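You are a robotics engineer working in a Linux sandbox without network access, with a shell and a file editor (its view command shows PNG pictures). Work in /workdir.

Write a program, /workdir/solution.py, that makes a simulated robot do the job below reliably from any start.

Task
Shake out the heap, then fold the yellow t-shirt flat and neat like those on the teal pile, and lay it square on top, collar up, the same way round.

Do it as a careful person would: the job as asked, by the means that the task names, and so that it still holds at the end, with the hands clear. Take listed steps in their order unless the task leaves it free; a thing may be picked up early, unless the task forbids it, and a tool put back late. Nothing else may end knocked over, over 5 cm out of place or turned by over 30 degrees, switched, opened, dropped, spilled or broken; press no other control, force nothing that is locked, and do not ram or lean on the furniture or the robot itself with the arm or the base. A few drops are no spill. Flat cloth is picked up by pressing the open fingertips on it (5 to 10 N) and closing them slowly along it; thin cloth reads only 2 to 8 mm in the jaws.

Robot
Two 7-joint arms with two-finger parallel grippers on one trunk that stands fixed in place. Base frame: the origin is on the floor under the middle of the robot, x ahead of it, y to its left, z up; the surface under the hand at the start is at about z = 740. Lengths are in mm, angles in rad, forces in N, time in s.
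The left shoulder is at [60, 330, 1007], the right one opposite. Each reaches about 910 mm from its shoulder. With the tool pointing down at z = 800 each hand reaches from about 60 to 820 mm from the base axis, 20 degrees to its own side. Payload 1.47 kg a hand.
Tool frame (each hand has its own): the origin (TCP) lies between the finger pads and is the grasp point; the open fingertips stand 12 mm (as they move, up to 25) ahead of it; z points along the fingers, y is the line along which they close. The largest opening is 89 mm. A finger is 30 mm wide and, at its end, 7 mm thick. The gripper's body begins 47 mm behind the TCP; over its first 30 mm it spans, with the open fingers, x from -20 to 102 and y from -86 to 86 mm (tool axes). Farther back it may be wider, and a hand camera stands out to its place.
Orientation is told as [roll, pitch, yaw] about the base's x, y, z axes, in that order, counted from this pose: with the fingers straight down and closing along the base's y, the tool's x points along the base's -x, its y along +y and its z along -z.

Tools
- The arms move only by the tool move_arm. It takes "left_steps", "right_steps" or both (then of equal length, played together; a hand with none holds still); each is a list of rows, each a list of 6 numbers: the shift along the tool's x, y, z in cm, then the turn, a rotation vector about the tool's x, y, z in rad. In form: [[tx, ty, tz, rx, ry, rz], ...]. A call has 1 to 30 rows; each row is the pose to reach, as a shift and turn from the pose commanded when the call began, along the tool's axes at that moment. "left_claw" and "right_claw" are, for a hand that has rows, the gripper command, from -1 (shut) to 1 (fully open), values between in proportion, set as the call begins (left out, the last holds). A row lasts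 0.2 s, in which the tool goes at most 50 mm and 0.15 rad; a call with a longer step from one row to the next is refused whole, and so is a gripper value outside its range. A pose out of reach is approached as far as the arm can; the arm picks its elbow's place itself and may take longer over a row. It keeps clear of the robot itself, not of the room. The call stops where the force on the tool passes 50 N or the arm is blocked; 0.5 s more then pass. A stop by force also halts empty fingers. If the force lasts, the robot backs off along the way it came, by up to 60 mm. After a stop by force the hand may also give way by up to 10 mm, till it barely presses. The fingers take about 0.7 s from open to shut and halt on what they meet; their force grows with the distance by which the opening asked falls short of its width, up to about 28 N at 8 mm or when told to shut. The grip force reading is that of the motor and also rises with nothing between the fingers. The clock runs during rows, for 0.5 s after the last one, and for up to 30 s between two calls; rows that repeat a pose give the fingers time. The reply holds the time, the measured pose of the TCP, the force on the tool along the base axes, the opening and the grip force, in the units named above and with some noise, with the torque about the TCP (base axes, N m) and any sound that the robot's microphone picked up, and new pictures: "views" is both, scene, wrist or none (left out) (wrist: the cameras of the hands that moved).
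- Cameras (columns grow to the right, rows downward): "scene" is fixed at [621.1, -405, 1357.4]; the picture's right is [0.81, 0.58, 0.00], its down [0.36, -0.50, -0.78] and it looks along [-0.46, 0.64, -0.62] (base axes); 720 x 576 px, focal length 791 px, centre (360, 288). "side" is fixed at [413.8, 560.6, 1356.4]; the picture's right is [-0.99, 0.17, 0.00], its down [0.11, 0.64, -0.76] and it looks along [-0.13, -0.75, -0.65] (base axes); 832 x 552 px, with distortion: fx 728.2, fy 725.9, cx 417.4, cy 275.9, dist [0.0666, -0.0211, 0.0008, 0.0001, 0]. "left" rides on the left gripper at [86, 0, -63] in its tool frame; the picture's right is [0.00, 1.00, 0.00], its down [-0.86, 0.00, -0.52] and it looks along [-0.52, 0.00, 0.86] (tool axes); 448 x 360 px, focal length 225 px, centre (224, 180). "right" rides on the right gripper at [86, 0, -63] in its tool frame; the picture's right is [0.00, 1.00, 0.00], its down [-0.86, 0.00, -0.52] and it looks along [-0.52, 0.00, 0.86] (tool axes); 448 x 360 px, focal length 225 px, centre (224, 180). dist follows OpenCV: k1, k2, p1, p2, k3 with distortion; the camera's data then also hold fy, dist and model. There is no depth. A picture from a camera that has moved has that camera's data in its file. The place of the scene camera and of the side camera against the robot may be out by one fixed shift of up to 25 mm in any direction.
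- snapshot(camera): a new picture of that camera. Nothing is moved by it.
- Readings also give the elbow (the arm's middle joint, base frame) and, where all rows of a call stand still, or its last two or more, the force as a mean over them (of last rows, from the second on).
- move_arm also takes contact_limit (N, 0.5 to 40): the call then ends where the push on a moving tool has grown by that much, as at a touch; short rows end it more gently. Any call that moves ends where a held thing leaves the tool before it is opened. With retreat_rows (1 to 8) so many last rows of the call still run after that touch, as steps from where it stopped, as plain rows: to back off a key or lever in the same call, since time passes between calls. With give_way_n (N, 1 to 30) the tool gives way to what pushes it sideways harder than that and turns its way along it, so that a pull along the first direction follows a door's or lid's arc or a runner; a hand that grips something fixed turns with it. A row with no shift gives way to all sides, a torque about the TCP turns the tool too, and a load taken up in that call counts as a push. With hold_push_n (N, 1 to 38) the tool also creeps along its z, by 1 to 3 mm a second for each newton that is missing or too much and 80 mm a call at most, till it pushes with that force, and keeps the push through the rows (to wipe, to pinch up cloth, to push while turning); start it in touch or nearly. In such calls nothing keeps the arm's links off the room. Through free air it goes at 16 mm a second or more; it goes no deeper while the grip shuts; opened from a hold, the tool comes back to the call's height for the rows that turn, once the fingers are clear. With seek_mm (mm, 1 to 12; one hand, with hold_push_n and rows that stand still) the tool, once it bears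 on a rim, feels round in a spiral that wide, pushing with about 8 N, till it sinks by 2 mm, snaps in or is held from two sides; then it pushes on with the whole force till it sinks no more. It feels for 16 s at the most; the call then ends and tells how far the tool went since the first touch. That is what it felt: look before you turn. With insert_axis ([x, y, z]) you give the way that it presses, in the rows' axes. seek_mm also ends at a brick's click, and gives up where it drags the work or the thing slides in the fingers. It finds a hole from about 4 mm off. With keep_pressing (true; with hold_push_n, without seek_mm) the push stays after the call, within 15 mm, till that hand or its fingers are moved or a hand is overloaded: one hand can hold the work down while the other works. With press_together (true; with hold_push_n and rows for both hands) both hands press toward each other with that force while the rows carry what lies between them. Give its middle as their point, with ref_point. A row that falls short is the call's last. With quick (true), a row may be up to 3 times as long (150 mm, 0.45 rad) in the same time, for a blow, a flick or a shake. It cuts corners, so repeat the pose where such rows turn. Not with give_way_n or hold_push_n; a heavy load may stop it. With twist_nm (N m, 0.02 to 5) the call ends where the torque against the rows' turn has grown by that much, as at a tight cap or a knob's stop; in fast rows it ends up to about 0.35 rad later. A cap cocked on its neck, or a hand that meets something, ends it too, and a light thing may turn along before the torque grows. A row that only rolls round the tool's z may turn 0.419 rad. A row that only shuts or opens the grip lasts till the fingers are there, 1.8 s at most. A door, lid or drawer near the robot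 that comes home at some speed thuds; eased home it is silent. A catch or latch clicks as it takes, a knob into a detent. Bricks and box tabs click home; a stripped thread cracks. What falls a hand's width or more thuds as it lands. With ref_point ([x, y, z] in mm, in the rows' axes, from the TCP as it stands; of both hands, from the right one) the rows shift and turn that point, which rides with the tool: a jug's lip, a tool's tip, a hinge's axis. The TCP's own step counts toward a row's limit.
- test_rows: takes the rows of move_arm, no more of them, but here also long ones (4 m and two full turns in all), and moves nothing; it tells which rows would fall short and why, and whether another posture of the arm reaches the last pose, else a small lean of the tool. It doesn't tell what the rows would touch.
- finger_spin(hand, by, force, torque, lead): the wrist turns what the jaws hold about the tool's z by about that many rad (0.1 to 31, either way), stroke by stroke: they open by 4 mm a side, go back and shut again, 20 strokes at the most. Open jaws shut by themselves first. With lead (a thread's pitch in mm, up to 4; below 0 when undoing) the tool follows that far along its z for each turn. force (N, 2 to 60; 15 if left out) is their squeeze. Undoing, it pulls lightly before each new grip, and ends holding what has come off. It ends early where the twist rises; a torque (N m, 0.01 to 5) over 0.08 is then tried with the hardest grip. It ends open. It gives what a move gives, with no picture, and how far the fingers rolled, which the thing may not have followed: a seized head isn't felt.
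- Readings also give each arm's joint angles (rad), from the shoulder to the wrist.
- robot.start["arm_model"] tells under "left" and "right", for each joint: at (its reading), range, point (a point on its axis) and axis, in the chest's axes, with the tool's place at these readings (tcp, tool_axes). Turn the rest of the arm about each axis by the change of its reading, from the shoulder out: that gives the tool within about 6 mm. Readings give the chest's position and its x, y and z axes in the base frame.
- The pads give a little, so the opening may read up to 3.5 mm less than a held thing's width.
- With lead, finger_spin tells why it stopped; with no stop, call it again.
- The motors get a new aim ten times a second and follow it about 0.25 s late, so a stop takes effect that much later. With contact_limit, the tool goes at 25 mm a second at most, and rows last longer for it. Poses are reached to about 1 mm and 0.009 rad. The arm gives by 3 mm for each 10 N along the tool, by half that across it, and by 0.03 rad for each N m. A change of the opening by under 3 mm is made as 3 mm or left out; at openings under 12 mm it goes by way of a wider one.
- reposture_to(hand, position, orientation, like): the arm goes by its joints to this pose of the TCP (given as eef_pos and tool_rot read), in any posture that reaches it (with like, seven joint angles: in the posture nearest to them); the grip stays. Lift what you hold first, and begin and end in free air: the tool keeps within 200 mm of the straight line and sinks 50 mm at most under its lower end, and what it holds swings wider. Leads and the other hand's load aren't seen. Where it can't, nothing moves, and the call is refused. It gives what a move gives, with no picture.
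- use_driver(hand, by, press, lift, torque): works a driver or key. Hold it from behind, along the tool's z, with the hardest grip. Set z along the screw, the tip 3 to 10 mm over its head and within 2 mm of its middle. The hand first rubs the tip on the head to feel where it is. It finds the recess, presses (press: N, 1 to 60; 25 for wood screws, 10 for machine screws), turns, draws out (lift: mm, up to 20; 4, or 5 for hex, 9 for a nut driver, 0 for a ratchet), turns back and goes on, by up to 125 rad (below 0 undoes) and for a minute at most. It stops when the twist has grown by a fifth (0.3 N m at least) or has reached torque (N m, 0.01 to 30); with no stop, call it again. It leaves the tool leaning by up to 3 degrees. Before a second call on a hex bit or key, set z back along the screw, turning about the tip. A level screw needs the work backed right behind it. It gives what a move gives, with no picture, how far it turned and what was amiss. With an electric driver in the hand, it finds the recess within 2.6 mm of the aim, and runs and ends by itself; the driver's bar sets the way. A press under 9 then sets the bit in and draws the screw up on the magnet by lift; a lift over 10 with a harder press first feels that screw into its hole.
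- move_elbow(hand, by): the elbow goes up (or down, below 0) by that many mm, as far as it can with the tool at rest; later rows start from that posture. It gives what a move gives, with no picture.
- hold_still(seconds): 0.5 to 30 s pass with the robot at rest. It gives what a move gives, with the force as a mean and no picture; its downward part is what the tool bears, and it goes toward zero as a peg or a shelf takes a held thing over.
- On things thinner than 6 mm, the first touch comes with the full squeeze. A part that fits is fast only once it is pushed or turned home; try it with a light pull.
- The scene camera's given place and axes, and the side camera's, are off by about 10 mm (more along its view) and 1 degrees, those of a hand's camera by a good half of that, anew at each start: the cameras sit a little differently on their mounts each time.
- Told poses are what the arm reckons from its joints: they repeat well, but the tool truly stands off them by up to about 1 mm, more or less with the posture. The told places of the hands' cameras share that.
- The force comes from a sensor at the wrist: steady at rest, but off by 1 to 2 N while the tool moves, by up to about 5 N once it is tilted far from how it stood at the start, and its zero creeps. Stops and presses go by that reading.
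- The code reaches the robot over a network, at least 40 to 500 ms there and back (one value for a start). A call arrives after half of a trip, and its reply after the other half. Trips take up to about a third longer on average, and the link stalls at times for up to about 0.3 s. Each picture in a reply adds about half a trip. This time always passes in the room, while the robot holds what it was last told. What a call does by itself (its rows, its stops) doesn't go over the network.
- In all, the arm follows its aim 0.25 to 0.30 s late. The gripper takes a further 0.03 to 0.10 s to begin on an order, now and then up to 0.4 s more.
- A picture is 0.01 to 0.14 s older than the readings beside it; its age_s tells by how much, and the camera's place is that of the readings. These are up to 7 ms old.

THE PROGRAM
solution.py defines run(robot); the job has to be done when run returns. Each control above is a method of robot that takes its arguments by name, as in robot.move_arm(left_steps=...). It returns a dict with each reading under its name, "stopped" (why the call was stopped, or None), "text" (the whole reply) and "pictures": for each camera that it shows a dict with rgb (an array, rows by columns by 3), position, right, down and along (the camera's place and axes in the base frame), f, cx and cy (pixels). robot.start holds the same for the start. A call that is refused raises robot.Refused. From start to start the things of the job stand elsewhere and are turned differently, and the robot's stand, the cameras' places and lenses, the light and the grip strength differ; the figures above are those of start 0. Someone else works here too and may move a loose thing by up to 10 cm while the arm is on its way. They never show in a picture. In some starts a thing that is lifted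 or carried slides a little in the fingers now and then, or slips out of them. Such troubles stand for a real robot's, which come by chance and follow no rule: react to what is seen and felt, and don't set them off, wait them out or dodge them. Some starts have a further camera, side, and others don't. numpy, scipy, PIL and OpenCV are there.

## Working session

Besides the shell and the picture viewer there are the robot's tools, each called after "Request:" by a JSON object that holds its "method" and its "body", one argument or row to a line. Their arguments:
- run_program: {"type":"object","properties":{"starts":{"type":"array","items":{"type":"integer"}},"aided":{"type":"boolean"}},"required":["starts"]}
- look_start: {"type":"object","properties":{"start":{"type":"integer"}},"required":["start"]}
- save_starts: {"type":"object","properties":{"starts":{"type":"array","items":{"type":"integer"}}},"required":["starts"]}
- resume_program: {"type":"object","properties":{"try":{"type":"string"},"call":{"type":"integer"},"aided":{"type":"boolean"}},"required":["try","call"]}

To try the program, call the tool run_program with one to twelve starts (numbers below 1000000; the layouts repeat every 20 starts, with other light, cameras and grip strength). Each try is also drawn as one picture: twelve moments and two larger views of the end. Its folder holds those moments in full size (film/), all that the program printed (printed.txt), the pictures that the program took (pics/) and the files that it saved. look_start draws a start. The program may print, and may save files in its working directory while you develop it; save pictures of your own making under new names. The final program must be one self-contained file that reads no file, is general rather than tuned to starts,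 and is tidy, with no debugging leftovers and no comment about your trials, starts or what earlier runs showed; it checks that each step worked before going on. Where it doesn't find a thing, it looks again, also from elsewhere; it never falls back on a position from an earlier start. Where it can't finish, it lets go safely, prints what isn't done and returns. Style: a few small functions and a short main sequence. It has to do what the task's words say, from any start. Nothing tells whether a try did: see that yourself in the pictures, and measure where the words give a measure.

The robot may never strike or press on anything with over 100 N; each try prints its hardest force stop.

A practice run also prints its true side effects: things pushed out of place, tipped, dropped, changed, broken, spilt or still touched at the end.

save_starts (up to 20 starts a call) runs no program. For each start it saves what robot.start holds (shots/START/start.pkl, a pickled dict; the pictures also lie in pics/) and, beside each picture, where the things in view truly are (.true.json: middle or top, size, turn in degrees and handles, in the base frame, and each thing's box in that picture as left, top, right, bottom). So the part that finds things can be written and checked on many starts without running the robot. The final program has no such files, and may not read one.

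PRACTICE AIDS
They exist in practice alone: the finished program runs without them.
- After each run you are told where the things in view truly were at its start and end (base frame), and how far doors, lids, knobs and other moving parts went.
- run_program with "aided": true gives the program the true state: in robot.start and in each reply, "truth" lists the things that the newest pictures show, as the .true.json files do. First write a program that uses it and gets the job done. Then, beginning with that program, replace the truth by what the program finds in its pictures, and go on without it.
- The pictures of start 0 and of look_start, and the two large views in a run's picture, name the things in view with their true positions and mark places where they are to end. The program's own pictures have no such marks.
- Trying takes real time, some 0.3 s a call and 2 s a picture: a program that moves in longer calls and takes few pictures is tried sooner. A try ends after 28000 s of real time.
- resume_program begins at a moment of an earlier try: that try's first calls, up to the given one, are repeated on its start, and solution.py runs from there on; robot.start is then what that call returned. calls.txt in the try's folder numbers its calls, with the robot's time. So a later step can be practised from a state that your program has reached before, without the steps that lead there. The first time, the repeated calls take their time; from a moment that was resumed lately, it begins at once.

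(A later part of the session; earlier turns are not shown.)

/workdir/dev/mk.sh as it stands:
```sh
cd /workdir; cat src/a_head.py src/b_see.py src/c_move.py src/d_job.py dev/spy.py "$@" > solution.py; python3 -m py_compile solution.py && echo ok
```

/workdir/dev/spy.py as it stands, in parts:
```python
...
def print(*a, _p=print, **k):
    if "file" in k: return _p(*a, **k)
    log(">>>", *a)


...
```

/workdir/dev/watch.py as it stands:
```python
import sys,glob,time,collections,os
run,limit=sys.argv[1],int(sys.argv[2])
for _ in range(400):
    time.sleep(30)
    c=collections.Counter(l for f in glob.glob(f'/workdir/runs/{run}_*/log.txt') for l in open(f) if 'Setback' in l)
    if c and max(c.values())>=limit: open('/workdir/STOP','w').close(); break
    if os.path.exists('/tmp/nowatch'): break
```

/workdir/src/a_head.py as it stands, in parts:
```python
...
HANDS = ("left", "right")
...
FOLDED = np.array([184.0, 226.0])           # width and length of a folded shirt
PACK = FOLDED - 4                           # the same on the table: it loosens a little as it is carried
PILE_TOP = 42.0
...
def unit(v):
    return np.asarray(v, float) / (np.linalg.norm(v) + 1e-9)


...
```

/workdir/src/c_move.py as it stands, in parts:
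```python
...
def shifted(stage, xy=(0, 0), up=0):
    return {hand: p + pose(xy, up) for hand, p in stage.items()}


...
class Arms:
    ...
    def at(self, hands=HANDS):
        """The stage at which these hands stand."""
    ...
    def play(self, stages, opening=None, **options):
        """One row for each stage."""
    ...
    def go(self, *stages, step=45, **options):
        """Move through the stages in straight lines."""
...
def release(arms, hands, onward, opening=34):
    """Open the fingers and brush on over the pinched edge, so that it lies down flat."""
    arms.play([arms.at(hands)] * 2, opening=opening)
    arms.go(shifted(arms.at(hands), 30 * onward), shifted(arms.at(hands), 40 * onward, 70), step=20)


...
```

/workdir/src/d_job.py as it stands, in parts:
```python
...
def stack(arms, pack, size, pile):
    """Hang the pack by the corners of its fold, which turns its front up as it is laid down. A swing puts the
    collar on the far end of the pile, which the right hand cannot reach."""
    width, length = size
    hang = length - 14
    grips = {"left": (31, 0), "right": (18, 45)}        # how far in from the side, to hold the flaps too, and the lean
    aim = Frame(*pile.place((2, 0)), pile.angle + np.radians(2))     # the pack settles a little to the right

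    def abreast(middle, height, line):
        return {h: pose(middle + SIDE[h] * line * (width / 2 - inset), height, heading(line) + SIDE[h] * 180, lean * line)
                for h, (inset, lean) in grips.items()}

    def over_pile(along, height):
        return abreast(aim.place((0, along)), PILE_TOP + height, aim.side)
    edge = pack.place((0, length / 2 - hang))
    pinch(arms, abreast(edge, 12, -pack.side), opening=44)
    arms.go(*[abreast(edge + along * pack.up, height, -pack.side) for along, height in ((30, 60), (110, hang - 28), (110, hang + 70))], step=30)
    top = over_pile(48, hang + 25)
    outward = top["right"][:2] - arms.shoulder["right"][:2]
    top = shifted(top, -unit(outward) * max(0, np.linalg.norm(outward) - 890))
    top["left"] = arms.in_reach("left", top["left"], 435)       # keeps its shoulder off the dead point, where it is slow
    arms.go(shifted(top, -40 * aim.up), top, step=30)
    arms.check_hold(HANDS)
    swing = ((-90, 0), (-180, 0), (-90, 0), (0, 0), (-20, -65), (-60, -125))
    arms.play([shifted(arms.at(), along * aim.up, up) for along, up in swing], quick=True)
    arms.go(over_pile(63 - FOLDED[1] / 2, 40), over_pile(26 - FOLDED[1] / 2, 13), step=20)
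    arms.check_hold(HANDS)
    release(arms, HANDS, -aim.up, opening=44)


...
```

View /workdir/view/a.jpg

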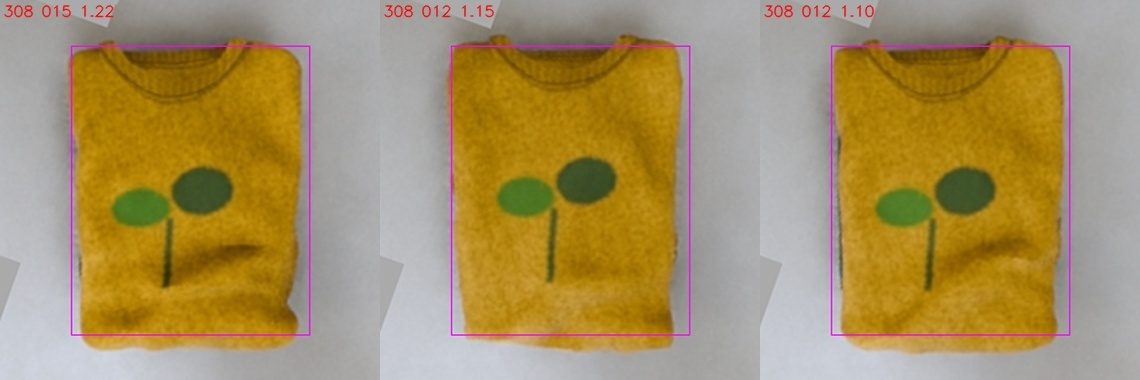

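```bash
cd /workdir; python3 - <<'E'
s=open('src/a_head.py').read()
a="PACK = FOLDED - 4                           #"
assert a in s
open('src/a_head.py','w').write(s.replace(a,"PACK = FOLDED - [4, 13]                     #"))
s=open('src/d_job.py').read()
def rep(a,b):
    global s
    assert s.count(a)==1,a
    s=s.replace(a,b)
rep("hang = length - 14","hang = length - 11")
rep("-pack.side), opening=44)","-pack.side), opening=42)")
rep('''    top = shifted(top, -unit(outward) * max(0, np.linalg.norm(outward) - 890))
''','''    shortfall = unit(outward) * max(0, np.linalg.norm(outward) - 890)
    top = shifted(top, -shortfall)
''')
rep('''    swing = ((-90, 0), (-180, 0), (-90, 0), (0, 0), (-20, -65), (-60, -125))
    arms.play([shifted(arms.at(), along * aim.up, up) for along, up in swing], quick=True)
    arms.go(over_pile(63 - FOLDED[1] / 2, 40), over_pile(26 - FOLDED[1] / 2, 13), step=20)
''','''    aside = shortfall @ aim.side            # made up for on the way down
    swing = ((0, -90, 0), (0, -180, 0), (0, -90, 0), (0, 0, 0), (0.45 * aside, -20, -65), (0.75 * aside, -60, -125))
    arms.play([shifted(arms.at(), out * aim.side + along * aim.up, up) for out, along, up in swing], quick=True)
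    arms.go(over_pile(65 - FOLDED[1] / 2, 40), over_pile(28 - FOLDED[1] / 2, 17), step=20)
''')
rep("release(arms, HANDS, -aim.up, opening=44)","release(arms, HANDS, -aim.up)")
open('src/d_job.py','w').write(s)
E
cat > dev/once.py <<'E'
CAP = 480
_check = check_stack
def check_stack(arms, pile):
    try: _check(arms, pile)
    except Trouble as t: print("rejected:", t)
E
python3 dev/mock.py $(for k in k074_open k084_side k093_side k104_half k107_pile k109_pile k121_end; do echo 025_start218/$k; done) | tail -22; sh dev/mk.sh dev/once.py; rm -f STOP /tmp/nowatch; nohup setsid python3 dev/watch.py 030 10 >/dev/null 2>&1 &
```

```text
35 fold_side/look/go [469 255 281  90   0 -31] [ 469 -201  281  -90    0   31]
41 fold_hem_up/fold_over/pinch/go [667  99  14 273   0  -8] [ 667  -27   14 -267    0    8]
43 fold_hem_up/fold_over/pinch/close_on_cloth [667  99   8 273   0  -8] [ 667  -27    8 -267    0    8]
44 fold_hem_up/fold_over/pinch/close_on_cloth [667  99   8 273   0  -8] [ 667  -27    8 -267    0    8]
48 fold_hem_up/fold_over/go [274  75  28 273   0  -8] [ 286  -51   28 -267    0    8]
49 fold_hem_up/fold_over/release [274  75  28 273   0  -8] [ 286  -51   28 -267    0    8]
51 fold_hem_up/fold_over/release/go [234  72  98 273   0  -8] [ 246  -53   98 -267    0    8]
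56 fold_hem_up/look/go [359 200 281  90   0 -31] [ 359 -156  281  -90    0   31]
59 look_at_pile/look/go [420 603 281  90   0 -31] [ 360 -430  280  -90    0    0]
60 look_at_pile/look/go [434 647 281  90   0 -31] [ 360 -430  280  -90    0    0]
66 pinch/go [456  86  21 273   0   0] [462 -42  21 -87  -2  45]
67 pinch/close_on_cloth [456  86  15 273   0   0] [462 -42  15 -87  -2  45]
68 pinch/close_on_cloth [456  86  15 273   0   0] [462 -42  15 -87  -2  45]
71 go [346  81 280 273   0   0] [353 -47 280 -87  -2  45]
76 go [476 591 277 264  12   8] [463 463 277 -96  23  59]
77  [418 615 152 264  12   8] [405 488 152 -96  23  59]
79 go [355 627  59 264   0   0] [343 500  59 -96  16  60]
80 release [355 627  59 264   0   0] [343 500  59 -96  16  60]
82 release/go [315 631 129 264   0   0] [303 504 129 -96  16  60]
88 look_at_pile/look/go [434 648 281  90   0 -31] [ 360 -430  280  -90    0    0]
The shirt lies folded on the pile.
1.3700881004333496
ok
```

Request:
{"method": "run_program", "body": {
  "starts": [300,307,308,309,310,314,315,316,202,209,217,218],
  "aided": true
}}

```text
start 300: the program ran to its end; ended at 298 s after 120 calls; force stops 0; side effects: none; picture: runs/030_start300/film.png
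truly, at the start (base frame, mm): yellow t-shirt middle [417.0, 41.0, 772.0], its own corners (two of the hem, then the upper outer ends) [[496.0, 45.0, 741.0], [424.0, 36.0, 741.0], [368.0, 139.0, 741.0], [472.0, -36.0, 741.0]], the middle of its top edge [333.0, 63.0, 745.0], 20% lying open; folded teal t-shirt middle [426.0, 507.0, 771.0], turned -100.0 degrees
truly, at the end (base frame, mm): yellow t-shirt middle [421.0, 515.0, 794.0], its own corners (two of the hem, then the upper outer ends) [[530.0, 561.0, 789.0], [497.0, 459.0, 787.0], [487.0, 554.0, 803.0], [443.0, 493.0, 799.0]], the middle of its top edge [538.0, 501.0, 783.0], 28% lying open; folded teal t-shirt middle [435.0, 505.0, 750.0], turned -103.0 degrees

start 307: the program ran to its end; ended at 285 s after 105 calls; force stops 0; side effects: none; picture: runs/030_start307/film.png
truly, at the start (base frame, mm): yellow t-shirt middle [423.0, 59.0, 772.0], its own corners (two of the hem, then the upper outer ends) [[344.0, 55.0, 741.0], [416.0, 64.0, 741.0], [472.0, -39.0, 741.0], [368.0, 136.0, 741.0]], the middle of its top edge [507.0, 37.0, 745.0], 20% lying open; folded teal t-shirt middle [401.0, 538.0, 771.0], turned -81.0 degrees; folded teal t-shirt middle [412.0, 549.0, 750.0], turned -84.0 degrees
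truly, at the end (base frame, mm): yellow t-shirt middle [392.0, 537.0, 794.0], its own corners (two of the hem, then the upper outer ends) [[479.0, 603.0, 790.0], [505.0, 494.0, 787.0], [433.0, 582.0, 800.0], [448.0, 577.0, 789.0]], the middle of its top edge [497.0, 547.0, 783.0], 27% lying open; folded teal t-shirt middle [401.0, 538.0, 771.0], turned -81.0 degrees; folded teal t-shirt middle [412.0, 549.0, 750.0], turned -84.0 degrees

start 308: the program ran to its end; ended at 256 s after 106 calls; force stops 1, the hardest at 50 N; side effects: none; picture: runs/030_start308/film.png
truly, at the start (base frame, mm): yellow t-shirt middle [417.0, 41.0, 772.0], its own corners (two of the hem, then the upper outer ends) [[496.0, 45.0, 741.0], [424.0, 36.0, 741.0], [368.0, 139.0, 741.0], [472.0, -36.0, 741.0]], the middle of its top edge [333.0, 63.0, 745.0], 20% lying open; folded teal t-shirt middle [437.0, 516.0, 771.0], turned -70.0 degrees; folded teal t-shirt middle [445.0, 526.0, 750.0], turned -73.0 degrees
truly, at the end (base frame, mm): yellow t-shirt middle [440.0, 514.0, 792.0], its own corners (two of the hem, then the upper outer ends) [[479.0, 585.0, 788.0], [521.0, 421.0, 763.0], [529.0, 551.0, 785.0], [476.0, 533.0, 787.0]], the middle of its top edge [545.0, 563.0, 772.0], 32% lying open

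start 309: the program ran to its end; ended at 338 s after 135 calls; force stops 0; side effects: none; picture: runs/030_start309/film.png
truly, at the start (base frame, mm): yellow t-shirt middle [417.0, 41.0, 772.0], its own corners (two of the hem, then the upper outer ends) [[496.0, 46.0, 741.0], [424.0, 37.0, 741.0], [368.0, 139.0, 741.0], [472.0, -36.0, 741.0]], the middle of its top edge [333.0, 63.0, 745.0], 20% lying open; folded teal t-shirt middle [430.0, 517.0, 771.0], turned -65.0 degrees; folded teal t-shirt middle [438.0, 523.0, 750.0], turned -68.0 degrees
truly, at the end (base frame, mm): yellow t-shirt middle [437.0, 517.0, 793.0], its own corners (two of the hem, then the upper outer ends) [[492.0, 626.0, 791.0], [552.0, 499.0, 784.0], [489.0, 572.0, 793.0], [487.0, 524.0, 786.0]], the middle of its top edge [537.0, 563.0, 779.0], 30% lying open; folded teal t-shirt middle [430.0, 517.0, 771.0], turned -65.0 degrees; folded teal t-shirt middle [438.0, 523.0, 750.0], turned -68.0 degrees

start 310: the program ran to its end; ended at 264 s after 118 calls; force stops 0; side effects: none; picture: runs/030_start310/film.png
truly, at the start (base frame, mm): yellow t-shirt middle [417.0, 41.0, 772.0], its own corners (two of the hem, then the upper outer ends) [[496.0, 45.0, 741.0], [424.0, 36.0, 741.0], [368.0, 139.0, 741.0], [472.0, -36.0, 741.0]], the middle of its top edge [333.0, 63.0, 745.0], 20% lying open
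truly, at the end (base frame, mm): yellow t-shirt middle [424.0, 484.0, 796.0], its own corners (two of the hem, then the upper outer ends) [[535.0, 513.0, 786.0], [479.0, 396.0, 793.0], [434.0, 470.0, 811.0], [479.0, 473.0, 789.0]], the middle of its top edge [532.0, 447.0, 783.0], 28% lying open; folded teal t-shirt middle [427.0, 480.0, 771.0], turned -108.0 degrees; folded teal t-shirt middle [437.0, 482.0, 750.0], turned -111.0 degrees

start 314: the program ran to its end; ended at 299 s after 122 calls; force stops 0; side effects: none; picture: runs/030_start314/film.png
truly, at the start (base frame, mm): yellow t-shirt middle [417.0, 41.0, 772.0], its own corners (two of the hem, then the upper outer ends) [[496.0, 46.0, 741.0], [424.0, 37.0, 741.0], [368.0, 139.0, 741.0], [472.0, -36.0, 741.0]], the middle of its top edge [333.0, 63.0, 745.0], 20% lying open; folded teal t-shirt middle [407.0, 542.0, 771.0], turned -100.0 degrees
truly, at the end (base frame, mm): yellow t-shirt middle [403.0, 543.0, 794.0], its own corners (two of the hem, then the upper outer ends) [[523.0, 619.0, 785.0], [467.0, 453.0, 789.0], [458.0, 572.0, 795.0], [459.0, 505.0, 793.0]], the middle of its top edge [512.0, 511.0, 783.0], 29% lying open; folded teal t-shirt middle [406.0, 542.0, 771.0], turned -100.0 degrees; folded teal t-shirt middle [416.0, 540.0, 750.0], turned -103.0 degrees

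start 315: the program ran to its end; ended at 342 s after 136 calls; force stops 0; side effects: none; picture: runs/030_start315/film.png
truly, at the start (base frame, mm): yellow t-shirt middle [417.0, 41.0, 772.0], its own corners (two of the hem, then the upper outer ends) [[496.0, 46.0, 741.0], [424.0, 37.0, 741.0], [368.0, 139.0, 741.0], [472.0, -36.0, 741.0]], the middle of its top edge [333.0, 63.0, 745.0], 20% lying open; folded teal t-shirt middle [423.0, 536.0, 771.0], turned -105.0 degrees
truly, at the end (base frame, mm): yellow t-shirt middle [416.0, 542.0, 795.0], its own corners (two of the hem, then the upper outer ends) [[519.0, 562.0, 795.0], [489.0, 458.0, 789.0], [475.0, 555.0, 797.0], [472.0, 525.0, 806.0]], the middle of its top edge [523.0, 521.0, 783.0], 26% lying open; folded teal t-shirt middle [433.0, 536.0, 750.0], turned -108.0 degrees

start 316: the program ran to its end; ended at 403 s after 164 calls; force stops 0; side effects: none; picture: runs/030_start316/film.png
truly, at the start (base frame, mm): yellow t-shirt middle [423.0, 59.0, 772.0], its own corners (two of the hem, then the upper outer ends) [[344.0, 55.0, 741.0], [416.0, 64.0, 741.0], [472.0, -39.0, 741.0], [368.0, 136.0, 741.0]], the middle of its top edge [507.0, 37.0, 745.0], 20% lying open; folded teal t-shirt middle [420.0, 537.0, 771.0], turned -87.0 degrees; folded teal t-shirt middle [431.0, 543.0, 750.0], turned -90.0 degrees
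truly, at the end (base frame, mm): yellow t-shirt middle [416.0, 538.0, 795.0], its own corners (two of the hem, then the upper outer ends) [[519.0, 626.0, 790.0], [512.0, 503.0, 795.0], [462.0, 570.0, 794.0], [469.0, 522.0, 798.0]], the middle of its top edge [519.0, 532.0, 783.0], 27% lying open; folded teal t-shirt middle [420.0, 537.0, 771.0], turned -87.0 degrees; folded teal t-shirt middle [431.0, 543.0, 750.0], turned -90.0 degrees

start 202: the program ran to its end; ended at 497 s after 188 calls; force stops 0; side effects: none; picture: runs/030_start202/film.png
truly, at the start (base frame, mm): yellow t-shirt middle [417.0, 41.0, 772.0], its own corners (two of the hem, then the upper outer ends) [[496.0, 46.0, 741.0], [424.0, 37.0, 741.0], [368.0, 139.0, 741.0], [472.0, -36.0, 741.0]], the middle of its top edge [333.0, 63.0, 745.0], 20% lying open; folded teal t-shirt middle [380.0, 544.0, 771.0], turned -105.0 degrees; folded teal t-shirt middle [389.0, 544.0, 750.0], turned -107.0 degrees
truly, at the end (base frame, mm): yellow t-shirt middle [372.0, 559.0, 795.0], its own corners (two of the hem, then the upper outer ends) [[486.0, 636.0, 765.0], [445.0, 485.0, 786.0], [420.0, 579.0, 796.0], [412.0, 533.0, 796.0]], the middle of its top edge [487.0, 528.0, 783.0], 29% lying open; folded teal t-shirt middle [380.0, 544.0, 771.0], turned -105.0 degrees; folded teal t-shirt middle [389.0, 544.0, 750.0], turned -107.0 degrees

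start 209: the program ran to its end; ended at 255 s after 107 calls; force stops 0; side effects: none; picture: runs/030_start209/film.png
truly, at the start (base frame, mm): yellow t-shirt middle [417.0, 41.0, 772.0], its own corners (two of the hem, then the upper outer ends) [[496.0, 46.0, 741.0], [424.0, 37.0, 741.0], [368.0, 139.0, 741.0], [472.0, -36.0, 741.0]], the middle of its top edge [333.0, 63.0, 745.0], 20% lying open; folded teal t-shirt middle [430.0, 517.0, 771.0], turned -65.0 degrees
truly, at the end (base frame, mm): yellow t-shirt middle [430.0, 511.0, 794.0], its own corners (two of the hem, then the upper outer ends) [[481.0, 577.0, 783.0], [511.0, 493.0, 786.0], [481.0, 507.0, 798.0], [473.0, 518.0, 796.0]], the middle of its top edge [538.0, 575.0, 767.0], 31% lying open; folded teal t-shirt middle [430.0, 517.0, 771.0], turned -65.0 degrees; folded teal t-shirt middle [438.0, 523.0, 750.0], turned -68.0 degrees

start 217: the program ran to its end; ended at 355 s after 144 calls; force stops 0; side effects: none; picture: runs/030_start217/film.png
truly, at the start (base frame, mm): yellow t-shirt middle [423.0, 59.0, 772.0], its own corners (two of the hem, then the upper outer ends) [[344.0, 55.0, 741.0], [416.0, 64.0, 741.0], [472.0, -39.0, 741.0], [368.0, 136.0, 741.0]], the middle of its top edge [507.0, 37.0, 745.0], 20% lying open
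truly, at the end (base frame, mm): yellow t-shirt middle [420.0, 547.0, 795.0], its own corners (two of the hem, then the upper outer ends) [[512.0, 590.0, 788.0], [463.0, 455.0, 793.0], [480.0, 475.0, 797.0], [483.0, 531.0, 785.0]], the middle of its top edge [532.0, 519.0, 782.0], 30% lying open; folded teal t-shirt middle [422.0, 544.0, 771.0], turned -105.0 degrees; folded teal t-shirt middle [432.0, 544.0, 750.0], turned -108.0 degrees

start 218: the program ran to its end; ended at 293 s after 122 calls; force stops 0; side effects: none; picture: runs/030_start218/film.png
truly, at the start (base frame, mm): yellow t-shirt middle [423.0, 59.0, 772.0], its own corners (two of the hem, then the upper outer ends) [[344.0, 55.0, 741.0], [416.0, 64.0, 741.0], [472.0, -39.0, 741.0], [368.0, 136.0, 741.0]], the middle of its top edge [507.0, 37.0, 745.0], 20% lying open; folded teal t-shirt middle [431.0, 557.0, 771.0], turned -97.0 degrees
truly, at the end (base frame, mm): yellow t-shirt middle [428.0, 564.0, 793.0], its own corners (two of the hem, then the upper outer ends) [[523.0, 624.0, 788.0], [517.0, 457.0, 787.0], [487.0, 583.0, 793.0], [479.0, 526.0, 787.0]], the middle of its top edge [535.0, 550.0, 783.0], 29% lying open; folded teal t-shirt middle [431.0, 557.0, 771.0], turned -97.0 degrees; folded teal t-shirt middle [441.0, 553.0, 750.0], turned -100.0 degrees
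```

```bash
cd /workdir; touch /tmp/nowatch; rm -f STOP; grep "Setback\|rejected\|STOPPED" runs/030*/log.txt | cut -c6-; cd dev; python3 t_grip.py 030 | cut -c1-230; python3 t_chk.py 030
```

```text
030_start202/log.txt:>>> Setback: the cloth is not in the fingers
030_start209/log.txt:>>> rejected: the folded shirt differs in size
030_start217/log.txt:>>> Setback: the cloth is not in the fingers
030_start218/log.txt:>>> rejected: the folded shirt differs in size
030_start307/log.txt:>>> rejected: the folded shirt differs in size
030_start308/log.txt:>>> rejected: the folded shirt differs in size
030_start309/log.txt:>>> rejected: the folded shirt differs in size
030_start314/log.txt:>>> rejected: the folded shirt differs in size
030_start315/log.txt:>>> rejected: the folded shirt sticks out
030_start316/log.txt:>>> rejected: the folded shirt has its collar off the middle
030 202 w ['4.8', '5.7'] z [774, 770] size [190. 209.] table hem [[25, 105], [-26, 102]] neck [ 7. 96.] | pile hem [[112, 82], [-45, 81]] neck [  8. 111.] far [109, -72] near [[82, -106], [-88, -106]]
030 209 w ['4.8', '4.8'] z [773, 772] size [190. 210.] table hem [[8, 95], [-33, 85]] neck [ -4. 107.] | pile hem [[31, 68], [-58, 61]] neck [  5. 119.] far [97, -74] near [[77, -105], [-89, -102]]
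030 217 w ['7.0', '6.3'] z [774, 772] size [186. 207.] table hem [[14, 84], [-91, 45]] neck [ 3. 99.] | pile hem [[66, 74], [-77, 63]] neck [  3. 112.] far [110, -84] near [[80, -108], [-87, -107]]
030 218 w ['6.8', '4.3'] z [775, 770] size [186. 211.] table hem [[7, 94], [-45, 118]] neck [-8. 82.] | pile hem [[75, 79], [-91, 95]] neck [  4. 101.] far [106, -106] near [[86, -110], [-82, -100]]
030 300 w ['7.2', '6.1'] z [775, 769] size [177. 207.] table hem [[-1, 99], [-25, 91]] neck [ -3. 104.] | pile hem [[67, 93], [-40, 78]] neck [  9. 111.] far [102, -90] near [[77, -108], [-83, -109]]
030 307 w ['6.4', '5.6'] z [774, 772] size [181. 206.] table hem [[8, 105], [-29, 103]] neck [ 0. 91.] | pile hem [[50, 84], [-61, 94]] neck [-8. 94.] far [91, -106] near [[82, -112], [-89, -102]]
030 308 w ['5.6', '2.3'] z [774, 769] size [179. 205.] table hem [[33, 90], [-51, 100]] neck [ -3. 102.] | pile hem [[49, 60], [-119, 45]] neck [  7. 115.] far [97, -116] near [[76, -112], [-77, -98]]
030 309 w ['5.6', '5.6'] z [775, 772] size [181. 211.] table hem [[22, 106], [-39, 98]] neck [-11.  94.] | pile hem [[73, 100], [-67, 102]] neck [ -3. 115.] far [102, -113] near [[83, -100], [-87, -98]]
030 310 w ['6.8', '4.4'] z [773, 768] size [173. 206.] table hem [[23, 103], [-12, 102]] neck [ 4. 94.] | pile hem [[67, 92], [-62, 76]] neck [  4. 110.] far [93, -91] near [[82, -106], [-73, -105]]
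030 314 w ['6.0', '6.8'] z [775, 773] size [179. 211.] table hem [[9, 107], [-52, 93]] neck [-3. 96.] | pile hem [[97, 102], [-76, 76]] neck [-11. 110.] far [107, -98] near [[82, -101], [-84, -105]]
030 315 w ['6.8', '6.8'] z [773, 771] size [168. 207.] table hem [[-9, 90], [-29, 104]] neck [ 2. 98.] | pile hem [[50, 88], [-58, 87]] neck [ 12. 103.] far [111, -80] near [[69, -113], [-78, -109]]
030 316 w ['5.7', '6.1'] z [774, 771] size [185. 210.] table hem [[15, 111], [-32, 101]] neck [-3. 88.] | pile hem [[82, 102], [-40, 89]] neck [-12.  98.] far [103, -95] near [[79, -104], [-90, -107]]
202 188 lo [ -89. -114.] hi [110. 114.] box [188. 218.] | edge 0.70 teal 0.00 size 0.66 out 0.34 ang 0.33 col 0.60 smooth 0.51 | true [[-88, -106], [-72, 105], [109, 88], [82, -106]] neck [  8. 111.] top 35
209 107 lo [-107. -115.] hi [102. 127.] box [197. 228.] | edge 0.61 teal 0.00 size 1.14* out 0.55 ang 0.59 col 1.10* smooth 0.63 | true [[77, -105], [-89, -102], [-74, 126], [97, 96]] neck [  5. 119.] top 35
217 144 lo [ -92. -114.] hi [110. 122.] box [187. 223.] | edge 0.70 teal 0.00 size 0.81 out 0.59 ang 0.32 col 0.10 smooth 0.53 | true [[-87, -107], [-84, 112], [110, 98], [80, -108]] neck [  3. 112.] top 33
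218 122 lo [-106. -112.] hi [111. 113.] box [200. 211.] | edge 0.75 teal 0.00 size 1.47* out 0.94* ang 0.56 col 0.20 smooth 0.41 | true [[-82, -100], [-106, 94], [106, 85], [86, -110]] neck [  4. 101.] top 32
300 120 lo [ -88. -114.] hi [107. 120.] box [177. 222.] | edge 0.60 teal 0.00 size 0.53 out 0.81 ang 0.13 col 0.15 smooth 0.54 | true [[-83, -109], [-90, 100], [102, 90], [77, -108]] neck [  9. 111.] top 33
307 105 lo [-108. -115.] hi [ 95. 105.] box [188. 210.] | edge 0.62 teal 0.00 size 0.85* out 0.64 ang 0.19 col 0.45 smooth 0.52 | true [[82, -112], [-89, -102], [-106, 89], [91, 80]] neck [-8. 94.] top 33
308 106 lo [-116. -116.] hi [103. 123.] box [204. 224.] | edge 0.98* teal 0.00 size 1.60* out 0.50 ang 0.50 col 0.50 smooth 0.67 | true [[76, -112], [-77, -98], [-116, 111], [97, 106]] neck [  7. 115.] top 32
309 135 lo [-111. -104.] hi [107. 123.] box [199. 216.] | edge 0.77 teal 0.00 size 1.55* out 0.65 ang 0.18 col 0.25 smooth 0.34 | true [[83, -100], [-87, -98], [-113, 105], [102, 91]] neck [ -3. 115.] top 31
310 118 lo [ -94. -113.] hi [103. 116.] box [180. 220.] | edge 0.46 teal 0.00 size 0.63 out 0.84 ang 0.02 col 0.20 smooth 0.33 | true [[-73, -105], [-91, 103], [93, 101], [82, -106]] neck [  4. 110.] top 37
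314 122 lo [-100. -112.] hi [105. 116.] box [194. 217.] | edge 0.53 teal 0.00 size 0.98* out 0.53 ang 0.12 col 0.45 smooth 0.42 | true [[-84, -105], [-98, 100], [107, 96], [82, -101]] neck [-11. 110.] top 34
315 136 lo [ -88. -117.] hi [109. 109.] box [177. 215.] | edge 0.67 teal 0.01 size 0.60 out 0.99* ang 0.18 col 0.30 smooth 0.28 | true [[-78, -109], [-80, 91], [111, 89], [69, -113]] neck [ 12. 103.] top 39
316 164 lo [ -94. -111.] hi [ 99. 109.] box [185. 208.] | edge 0.28 teal 0.00 size 0.40 out 0.47 ang 0.15 col 0.95* smooth 0.16 | true [[79, -104], [-90, -107], [-95, 90], [103, 93]] neck [-12.  98.] top 39
```

View /workdir/view/a.jpg

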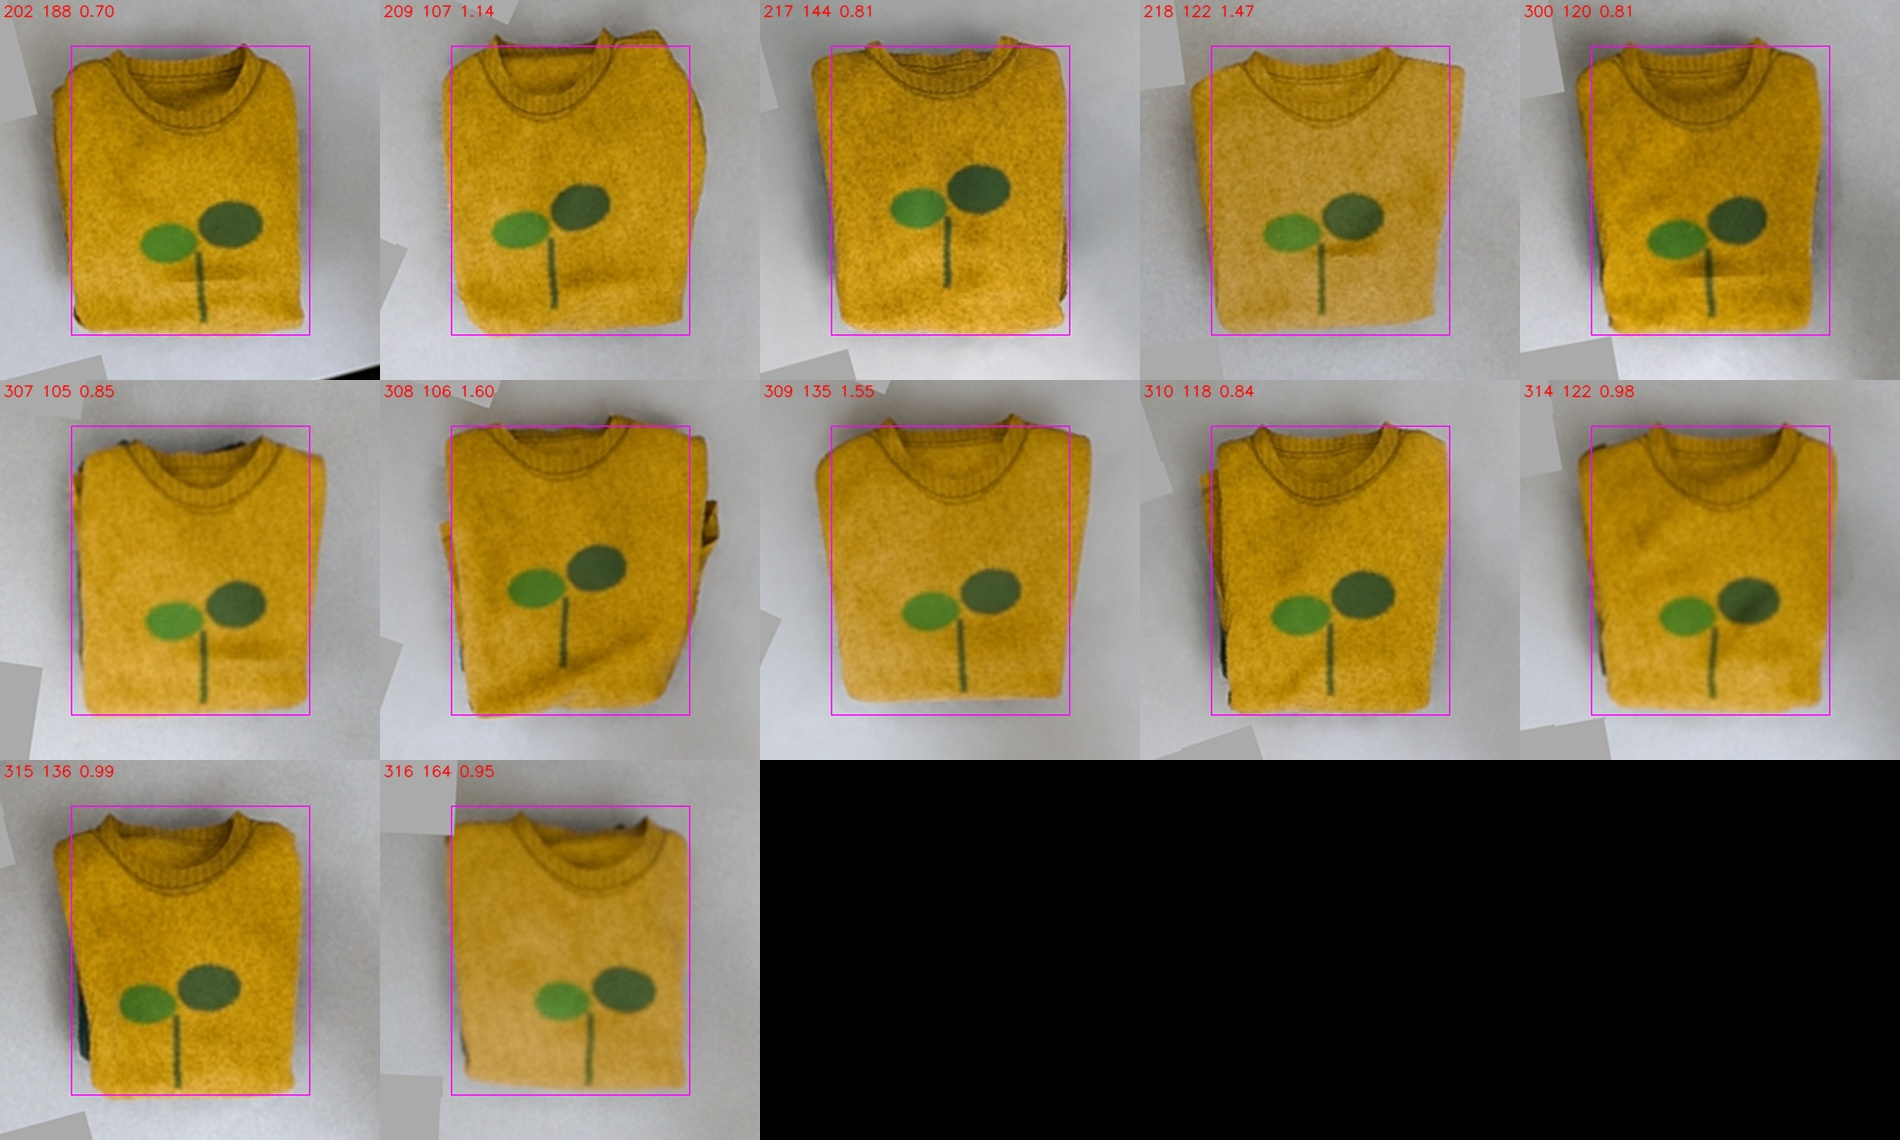

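```bash
cd /workdir; cat src/d_job.py; grep -n "!" runs/030_start308/log.txt | head
```

```text
# ---------------------------------------------------------------- shaking out

def locate_shirt(arms):
    for offset in ((0, 0), (0, 280), (150, 0)):
        with contextlib.suppress(Trouble):
            return find_shirt(look(arms, pair_over(WORK + offset, 570), 3, 440))
    raise Trouble("the shirt is not in view")


def pull_out(arms, point, closing):
    """Take the shirt by one point, however high it lies there, and draw it out."""
    hand = min(HANDS, key=lambda h: arms.reach(h, point))
    yaw = yaw_for(hand, closing)
    arms.go({hand: pose(point, 130, yaw)} | stand_by(OTHER[hand]), opening=44)
    arms.go({hand: pose(point, 0, yaw)}, contact_limit=3)
    close_on_cloth(arms, [hand])
    return draw_out(arms, hand)


def spread(arms, spots, hang, sideways=False, slack=120):
    """Hang the shirt between the hands by two spots, shake it and lay it down, drawing it toward the robot or
    sideways. Returns the way it trails."""
    first, span = unit(spots["left"] - spots["right"]), distance(*spots.values())
    line = (AHEAD if first[0] > 0 else -AHEAD) if sideways else LEFT
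    trail = across(line) if sideways else AHEAD
    turn = (heading(line) - heading(first) + 180) % 360 - 180
    yaws = {h: yaw_for(h, across(first), 160 - SIDE[h] * turn / 2) for h in HANDS}
    pinch(arms, {h: pose(spots[h], 0, yaws[h]) for h in HANDS})

    def abreast(middle, height, span):
        return {h: arms.in_reach(h, pose(middle + SIDE[h] * line * span / 2, height, yaws[h] + turn)) for h in HANDS}
    top = hang + 35
    arms.go(shifted(arms.at(), up=120), abreast(WORK, top, span - 25))
    arms.go(abreast(WORK, top, min(span + slack, 580)), step=8, contact_limit=2.5)
    span = distance(*[p[:2] for p in arms.at().values()]) - 6
    rest = abreast(WORK, top, span)
    arms.play([rest, abreast(WORK + 90 * trail, top + 20, span)] * 2 + [rest] * 2, quick=True)
    arms.check_hold(HANDS)
    end = WORK - trail * (235 if sideways else 160)
    with contextlib.suppress(Trouble):      # the arms may stop short of each other here, which does no harm
        arms.go(abreast(end + trail * (hang + 30), hang + 20, span))
    arms.go(*[abreast(end + trail * back, height, span) for back, height in ((hang - 65, hang - 65), (65, 50), (0, 5))])
    release(arms, HANDS, -trail)
    return trail


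def spread_by_shoulders(arms, shirt, a, b):
    """Lay the shirt on its face, collar toward the robot; or only half way there if the arms would have to cross."""
    left, right = (b, a) if face_up(shirt) else (a, b)
    if unit(left - right) @ LEFT > -0.35:
        return spread(arms, {"left": left, "right": right}, 385)
    return spread(arms, arms.share(a, b), 385, sideways=True)


def spread_by_hem(arms, a, b):
    along = unit(b - a)
    return spread(arms, arms.share(a + 18 * along + 8 * across(along), b - 18 * along + 8 * across(along)), 420, sideways=True)


def loosen(arms, shirt, trail, with_one_hand):
    """Take the shirt by the corner that trailed last, and by the end farthest from that if there is room."""
    if distance(shirt.middle, WORK) > 220:
        return pull_out(arms, shirt.cells[np.argmin(distance(shirt.cells, shirt.middle))], AHEAD)
    tip = shirt.extreme(across(trail) if with_one_hand else trail)
    a, b = (p + 16 * shirt.inward(p) for p in (tip, shirt.outline[np.argmax(distance(shirt.outline, tip))]))
    if with_one_hand or distance(a, b) < 250 or shirt.area < 0.23 * FLAT_AREA:
        return pull_out(arms, a, shirt.inward(tip))
    return spread(arms, arms.share(a, b), 400, slack=300)


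def shake_out(arms):
    """Spread the shirt until it lies flat on its face, collar toward the robot. Returns it and its frame."""
    trail, holds = AHEAD, []
    while arms.reading["time_s"] < TIME_LIMIT + 500:
        shirt = locate_shirt(arms)
        collar, hem = find_collar(shirt), find_hem(shirt)
        frame = hem and flat_frame(shirt, hem, collar)
        if frame and frame.up @ AHEAD < -0.9 and not face_up(shirt):
            return shirt, frame
        stuck = len(holds) > (12 if shirt.area > 0.9 * FLAT_AREA else 7)
        shoulders = collar and collar[::2]
        if holds[-1:] == ["hem"]:
            shoulders, hem = shoulders or hem and guess_shoulders(shirt, *hem), None
        elif holds[-1:] == ["shoulders"]:
            hem = hem or guess_hem(shirt, trail)
        if shoulders and holds[-3:] != ["shoulders"] * 3:
            trail, holds = spread_by_shoulders(arms, shirt, *shoulders), holds + ["shoulders"]
        elif hem and not stuck:
            trail, holds = spread_by_hem(arms, *hem), holds + ["hem"]
        else:
            trail, holds = loosen(arms, shirt, trail, stuck), [] if stuck else holds + ["ends"]
    raise Trouble("the shirt does not lie flat")


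# ---------------------------------------------------------------- folding

def fold_over(arms, grips, ends):
    """Pinch at one stage, carry the cloth over in an arc, the wrists leaning apart, and lay it down at the other."""
    pinch(arms, grips)
    ways = {h: ends[h] - grips[h] for h in HANDS}
    lifts = {h: pose((0, 0), np.linalg.norm(ways[h][:2]), 0, -25 * SIDE[h] * LEFT) for h in HANDS}
    arc = ((0.1, 0.18), (0.45, 0.42), (0.8, 0.25), (1, 0))
    arms.go(*[{h: grips[h] + part * ways[h] + rise * lifts[h] for h in HANDS} for part, rise in arc], step=30)
    arms.check_hold(HANDS)
    release(arms, HANDS, unit(sum(unit(way[:2]) for way in ways.values())))


def fold_side(arms, shirt, frame, side, sleeve_height):
    """Fold one side of the body in by its hem's corner and its sleeve. Returns the shirt as it then lies."""
    points = frame.local(shirt.outline) * [side, 1]
    corner = points[np.argmax(points @ [1, -1])] + [-8, 18]
    tip = shirt.outline[np.argmax(np.where(points[:, 1] > 250, points @ [1, 0.2], 0))]
    cuff = frame.local(tip + 12 * shirt.inward(tip, 30)) * [side, 1]
    # A drooping sleeve straightens as it is pulled, so its way is measured from the neck.
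    cuff_end = pose(frame.place((side * (PACK[0] + 38 - distance(cuff, NECKLINE[0])), cuff[1] + 12)), sleeve_height)
    # The hem's end is folded a little narrower, so that it stays hidden under the front.
    corner_end = pose(frame.place((side * (PACK[0] - 8 - corner[0]), corner[1])), 14)
    grips, ends = {}, {}
    for hand, spot in arms.share(*frame.place(np.array([corner, cuff]) * [side, 1])).items():
        yaw = yaw_for(hand, frame.side)
        grips[hand] = pose(spot, 0, yaw)
        ends[hand] = (cuff_end if frame.local(spot)[1] > 200 else corner_end) + pose((0, 0), 0, yaw)
    fold_over(arms, grips, ends)
    shirt = find_shirt(look(arms, pair_over(frame.place((0, 200)), 400), 6))
    if abs((side * frame.local(shirt.outline)[:, 0]).max() - PACK[0] / 2) > 24:
        raise Trouble("a side did not stay folded")
    return shirt


def fold_hem_up(arms, strip, frame):
    """Fold the hem up toward the collar. Returns the frame in the middle of the pack, and its size."""
    points = frame.local(strip.outline)
    chest = points[np.argsort(np.abs(points[:, 1] - 330))[:80], 0]
    middle, crease = (chest.min() + chest.max()) / 2, points[:, 1].max() - PACK[1]
    _, size, sticks_out = fit_box(strip, frame)
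    corners = np.array([points[np.argmax(points @ [s, -1])] for s in (1, -1)])
    hem_middle, hem_width = corners[:, 0].mean(), distance(*corners)
    if abs(size[0] - PACK[0]) > 20 or sticks_out > 14 or abs(middle) > 14 or size[1] < 390 or hem_width < 125:
        raise Trouble("the sides are not folded evenly")
    corners = np.c_[hem_middle + np.array([1, -1]) * max(hem_width / 2 - 15, 63), corners[:, 1] + 6]
    grips, ends = {}, {}
    for hand, spot in arms.share(*frame.place(corners)).items():
        out, up = frame.local(spot)
        attitude = yaw_for(hand, frame.up, 270), -8 * SIDE[hand] * LEFT
        grips[hand] = pose(spot, 5, *attitude)
        ends[hand] = pose(frame.place((out + middle - hem_middle + 8, 2 * crease - up - 36)), 28, *attitude)
    fold_over(arms, grips, ends)
    pack = find_shirt(look(arms, pair_over(frame.place((0, 310)), 300), 12))
    box, size, sticks_out = fit_box(pack, frame)
    length = box.local(pack.outline)[:, 1].max() + size[1] / 2
    if np.abs([size[0], length] - PACK).max() > 18 or sticks_out > 14:
        raise Trouble("the halves do not lie on each other")
    return Frame(*box.place((0, (length - size[1]) / 2)), box.angle), np.array([size[0], length])


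def fold(arms, shirt, frame):
    for side, sleeve_height in ((1, 20), (-1, 30)):
        shirt = fold_side(arms, shirt, frame, side, sleeve_height)
    return fold_hem_up(arms, shirt, frame)


# ---------------------------------------------------------------- stacking

def look_at_pile(arms, middle, plane):
    return look(arms, {"left": middle + 60 * LEFT}, plane)


def locate_pile(arms):
    """The frame in the middle of the pile, seen from straight above."""
    for offset in ((-30, 490), (100, 350), (-100, 350), (50, 600)):
        with contextlib.suppress(Trouble):
            middle = WORK + offset
            for _ in range(2):
                view = look_at_pile(arms, middle, PILE_TOP - 8)
                box = fit_box(Shape(view, teal(view)), Frame(0, 0, 0))[0]
                middle = box.place((0, 4))      # the collar stands out beyond the box
            return Frame(*middle, box.angle)
    raise Trouble("the pile is not in view")


def stack(arms, pack, size, pile):
    """Hang the pack by the corners of its fold, which turns its front up as it is laid down. A swing puts the
    collar on the far end of the pile, which the right hand cannot reach."""
    width, length = size
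    hang = length - 11
    grips = {"left": (31, 0), "right": (18, 45)}        # how far in from the side, to hold the flaps too, and the lean
    aim = Frame(*pile.place((2, 0)), pile.angle + np.radians(2))     # the pack settles a little to the right

    def abreast(middle, height, line):
        return {h: pose(middle + SIDE[h] * line * (width / 2 - inset), height, heading(line) + SIDE[h] * 180, lean * line)
                for h, (inset, lean) in grips.items()}

    def over_pile(along, height):
        return abreast(aim.place((0, along)), PILE_TOP + height, aim.side)
    edge = pack.place((0, length / 2 - hang))
    pinch(arms, abreast(edge, 12, -pack.side), opening=42)
    arms.go(*[abreast(edge + along * pack.up, height, -pack.side) for along, height in ((30, 60), (110, hang - 28), (110, hang + 70))], step=30)
    top = over_pile(48, hang + 25)
    outward = top["right"][:2] - arms.shoulder["right"][:2]
    shortfall = unit(outward) * max(0, np.linalg.norm(outward) - 890)
    top = shifted(top, -shortfall)
    top["left"] = arms.in_reach("left", top["left"], 435)       # keeps its shoulder off the dead point, where it is slow
    arms.go(shifted(top, -40 * aim.up), top, step=30)
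    arms.check_hold(HANDS)
    aside = shortfall @ aim.side            # made up for on the way down
    swing = ((0, -90, 0), (0, -180, 0), (0, -90, 0), (0, 0, 0), (0.45 * aside, -20, -65), (0.75 * aside, -60, -125))
    arms.play([shifted(arms.at(), out * aim.side + along * aim.up, up) for out, along, up in swing], quick=True)
    arms.go(over_pile(65 - FOLDED[1] / 2, 40), over_pile(28 - FOLDED[1] / 2, 17), step=20)
    arms.check_hold(HANDS)
    release(arms, HANDS, -aim.up)


def check_stack(arms, pile):
    """Measure the shirt on the pile, each fault as a share of what is allowed; while time is plenty, keep a margin."""
    pack = find_shirt(look_at_pile(arms, pile.origin, PILE_TOP + 16))
    points, (box, _, sticks_out) = pile.local(pack.outline), fit_box(pack, pile)
    faults = {"is off the pile's edges": np.abs([points.max(0), -points.min(0)] - FOLDED / 2).max() / 25,
              "leaves the pile uncovered": (Shape(pack.view, pack.mask | teal(pack.view)).area - pack.area) / 6000,
              "differs in size": np.abs(np.ptp(points, axis=0) - FOLDED).max() / 22,
              "sticks out": sticks_out / 15,
              "is askew": abs(np.degrees(box.angle - pile.angle)) / 7,
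              "has its collar off the middle": collar_offset(pack, box) / 20,
              "is not smooth": ridge_shade(pack, box) / 0.21}
    worst = max(faults, key=faults.get)
    if faults[worst] > (0.85 if arms.reading["time_s"] < 0.6 * TIME_LIMIT else 1):
        raise Trouble("the folded shirt " + worst)


def run(robot):
    arms = Arms(robot)
    while arms.reading["time_s"] < TIME_LIMIT:
        try:
            pack, size = fold(arms, *shake_out(arms))
            pile = locate_pile(arms)
            stack(arms, pack, size, pile)
            check_stack(arms, pile)
            print("The shirt lies folded on the pile.")
            return
        except Trouble as trouble:
            print("Setback:", trouble)
            let_go(arms)
    print("Not done: the shirt does not lie neatly folded on the pile.")
114:      !stopped in row 1 (right hand): the force on the tool passed its limit at 50 N (the readings are from after the stop); the commanded pose is now the measured one
```

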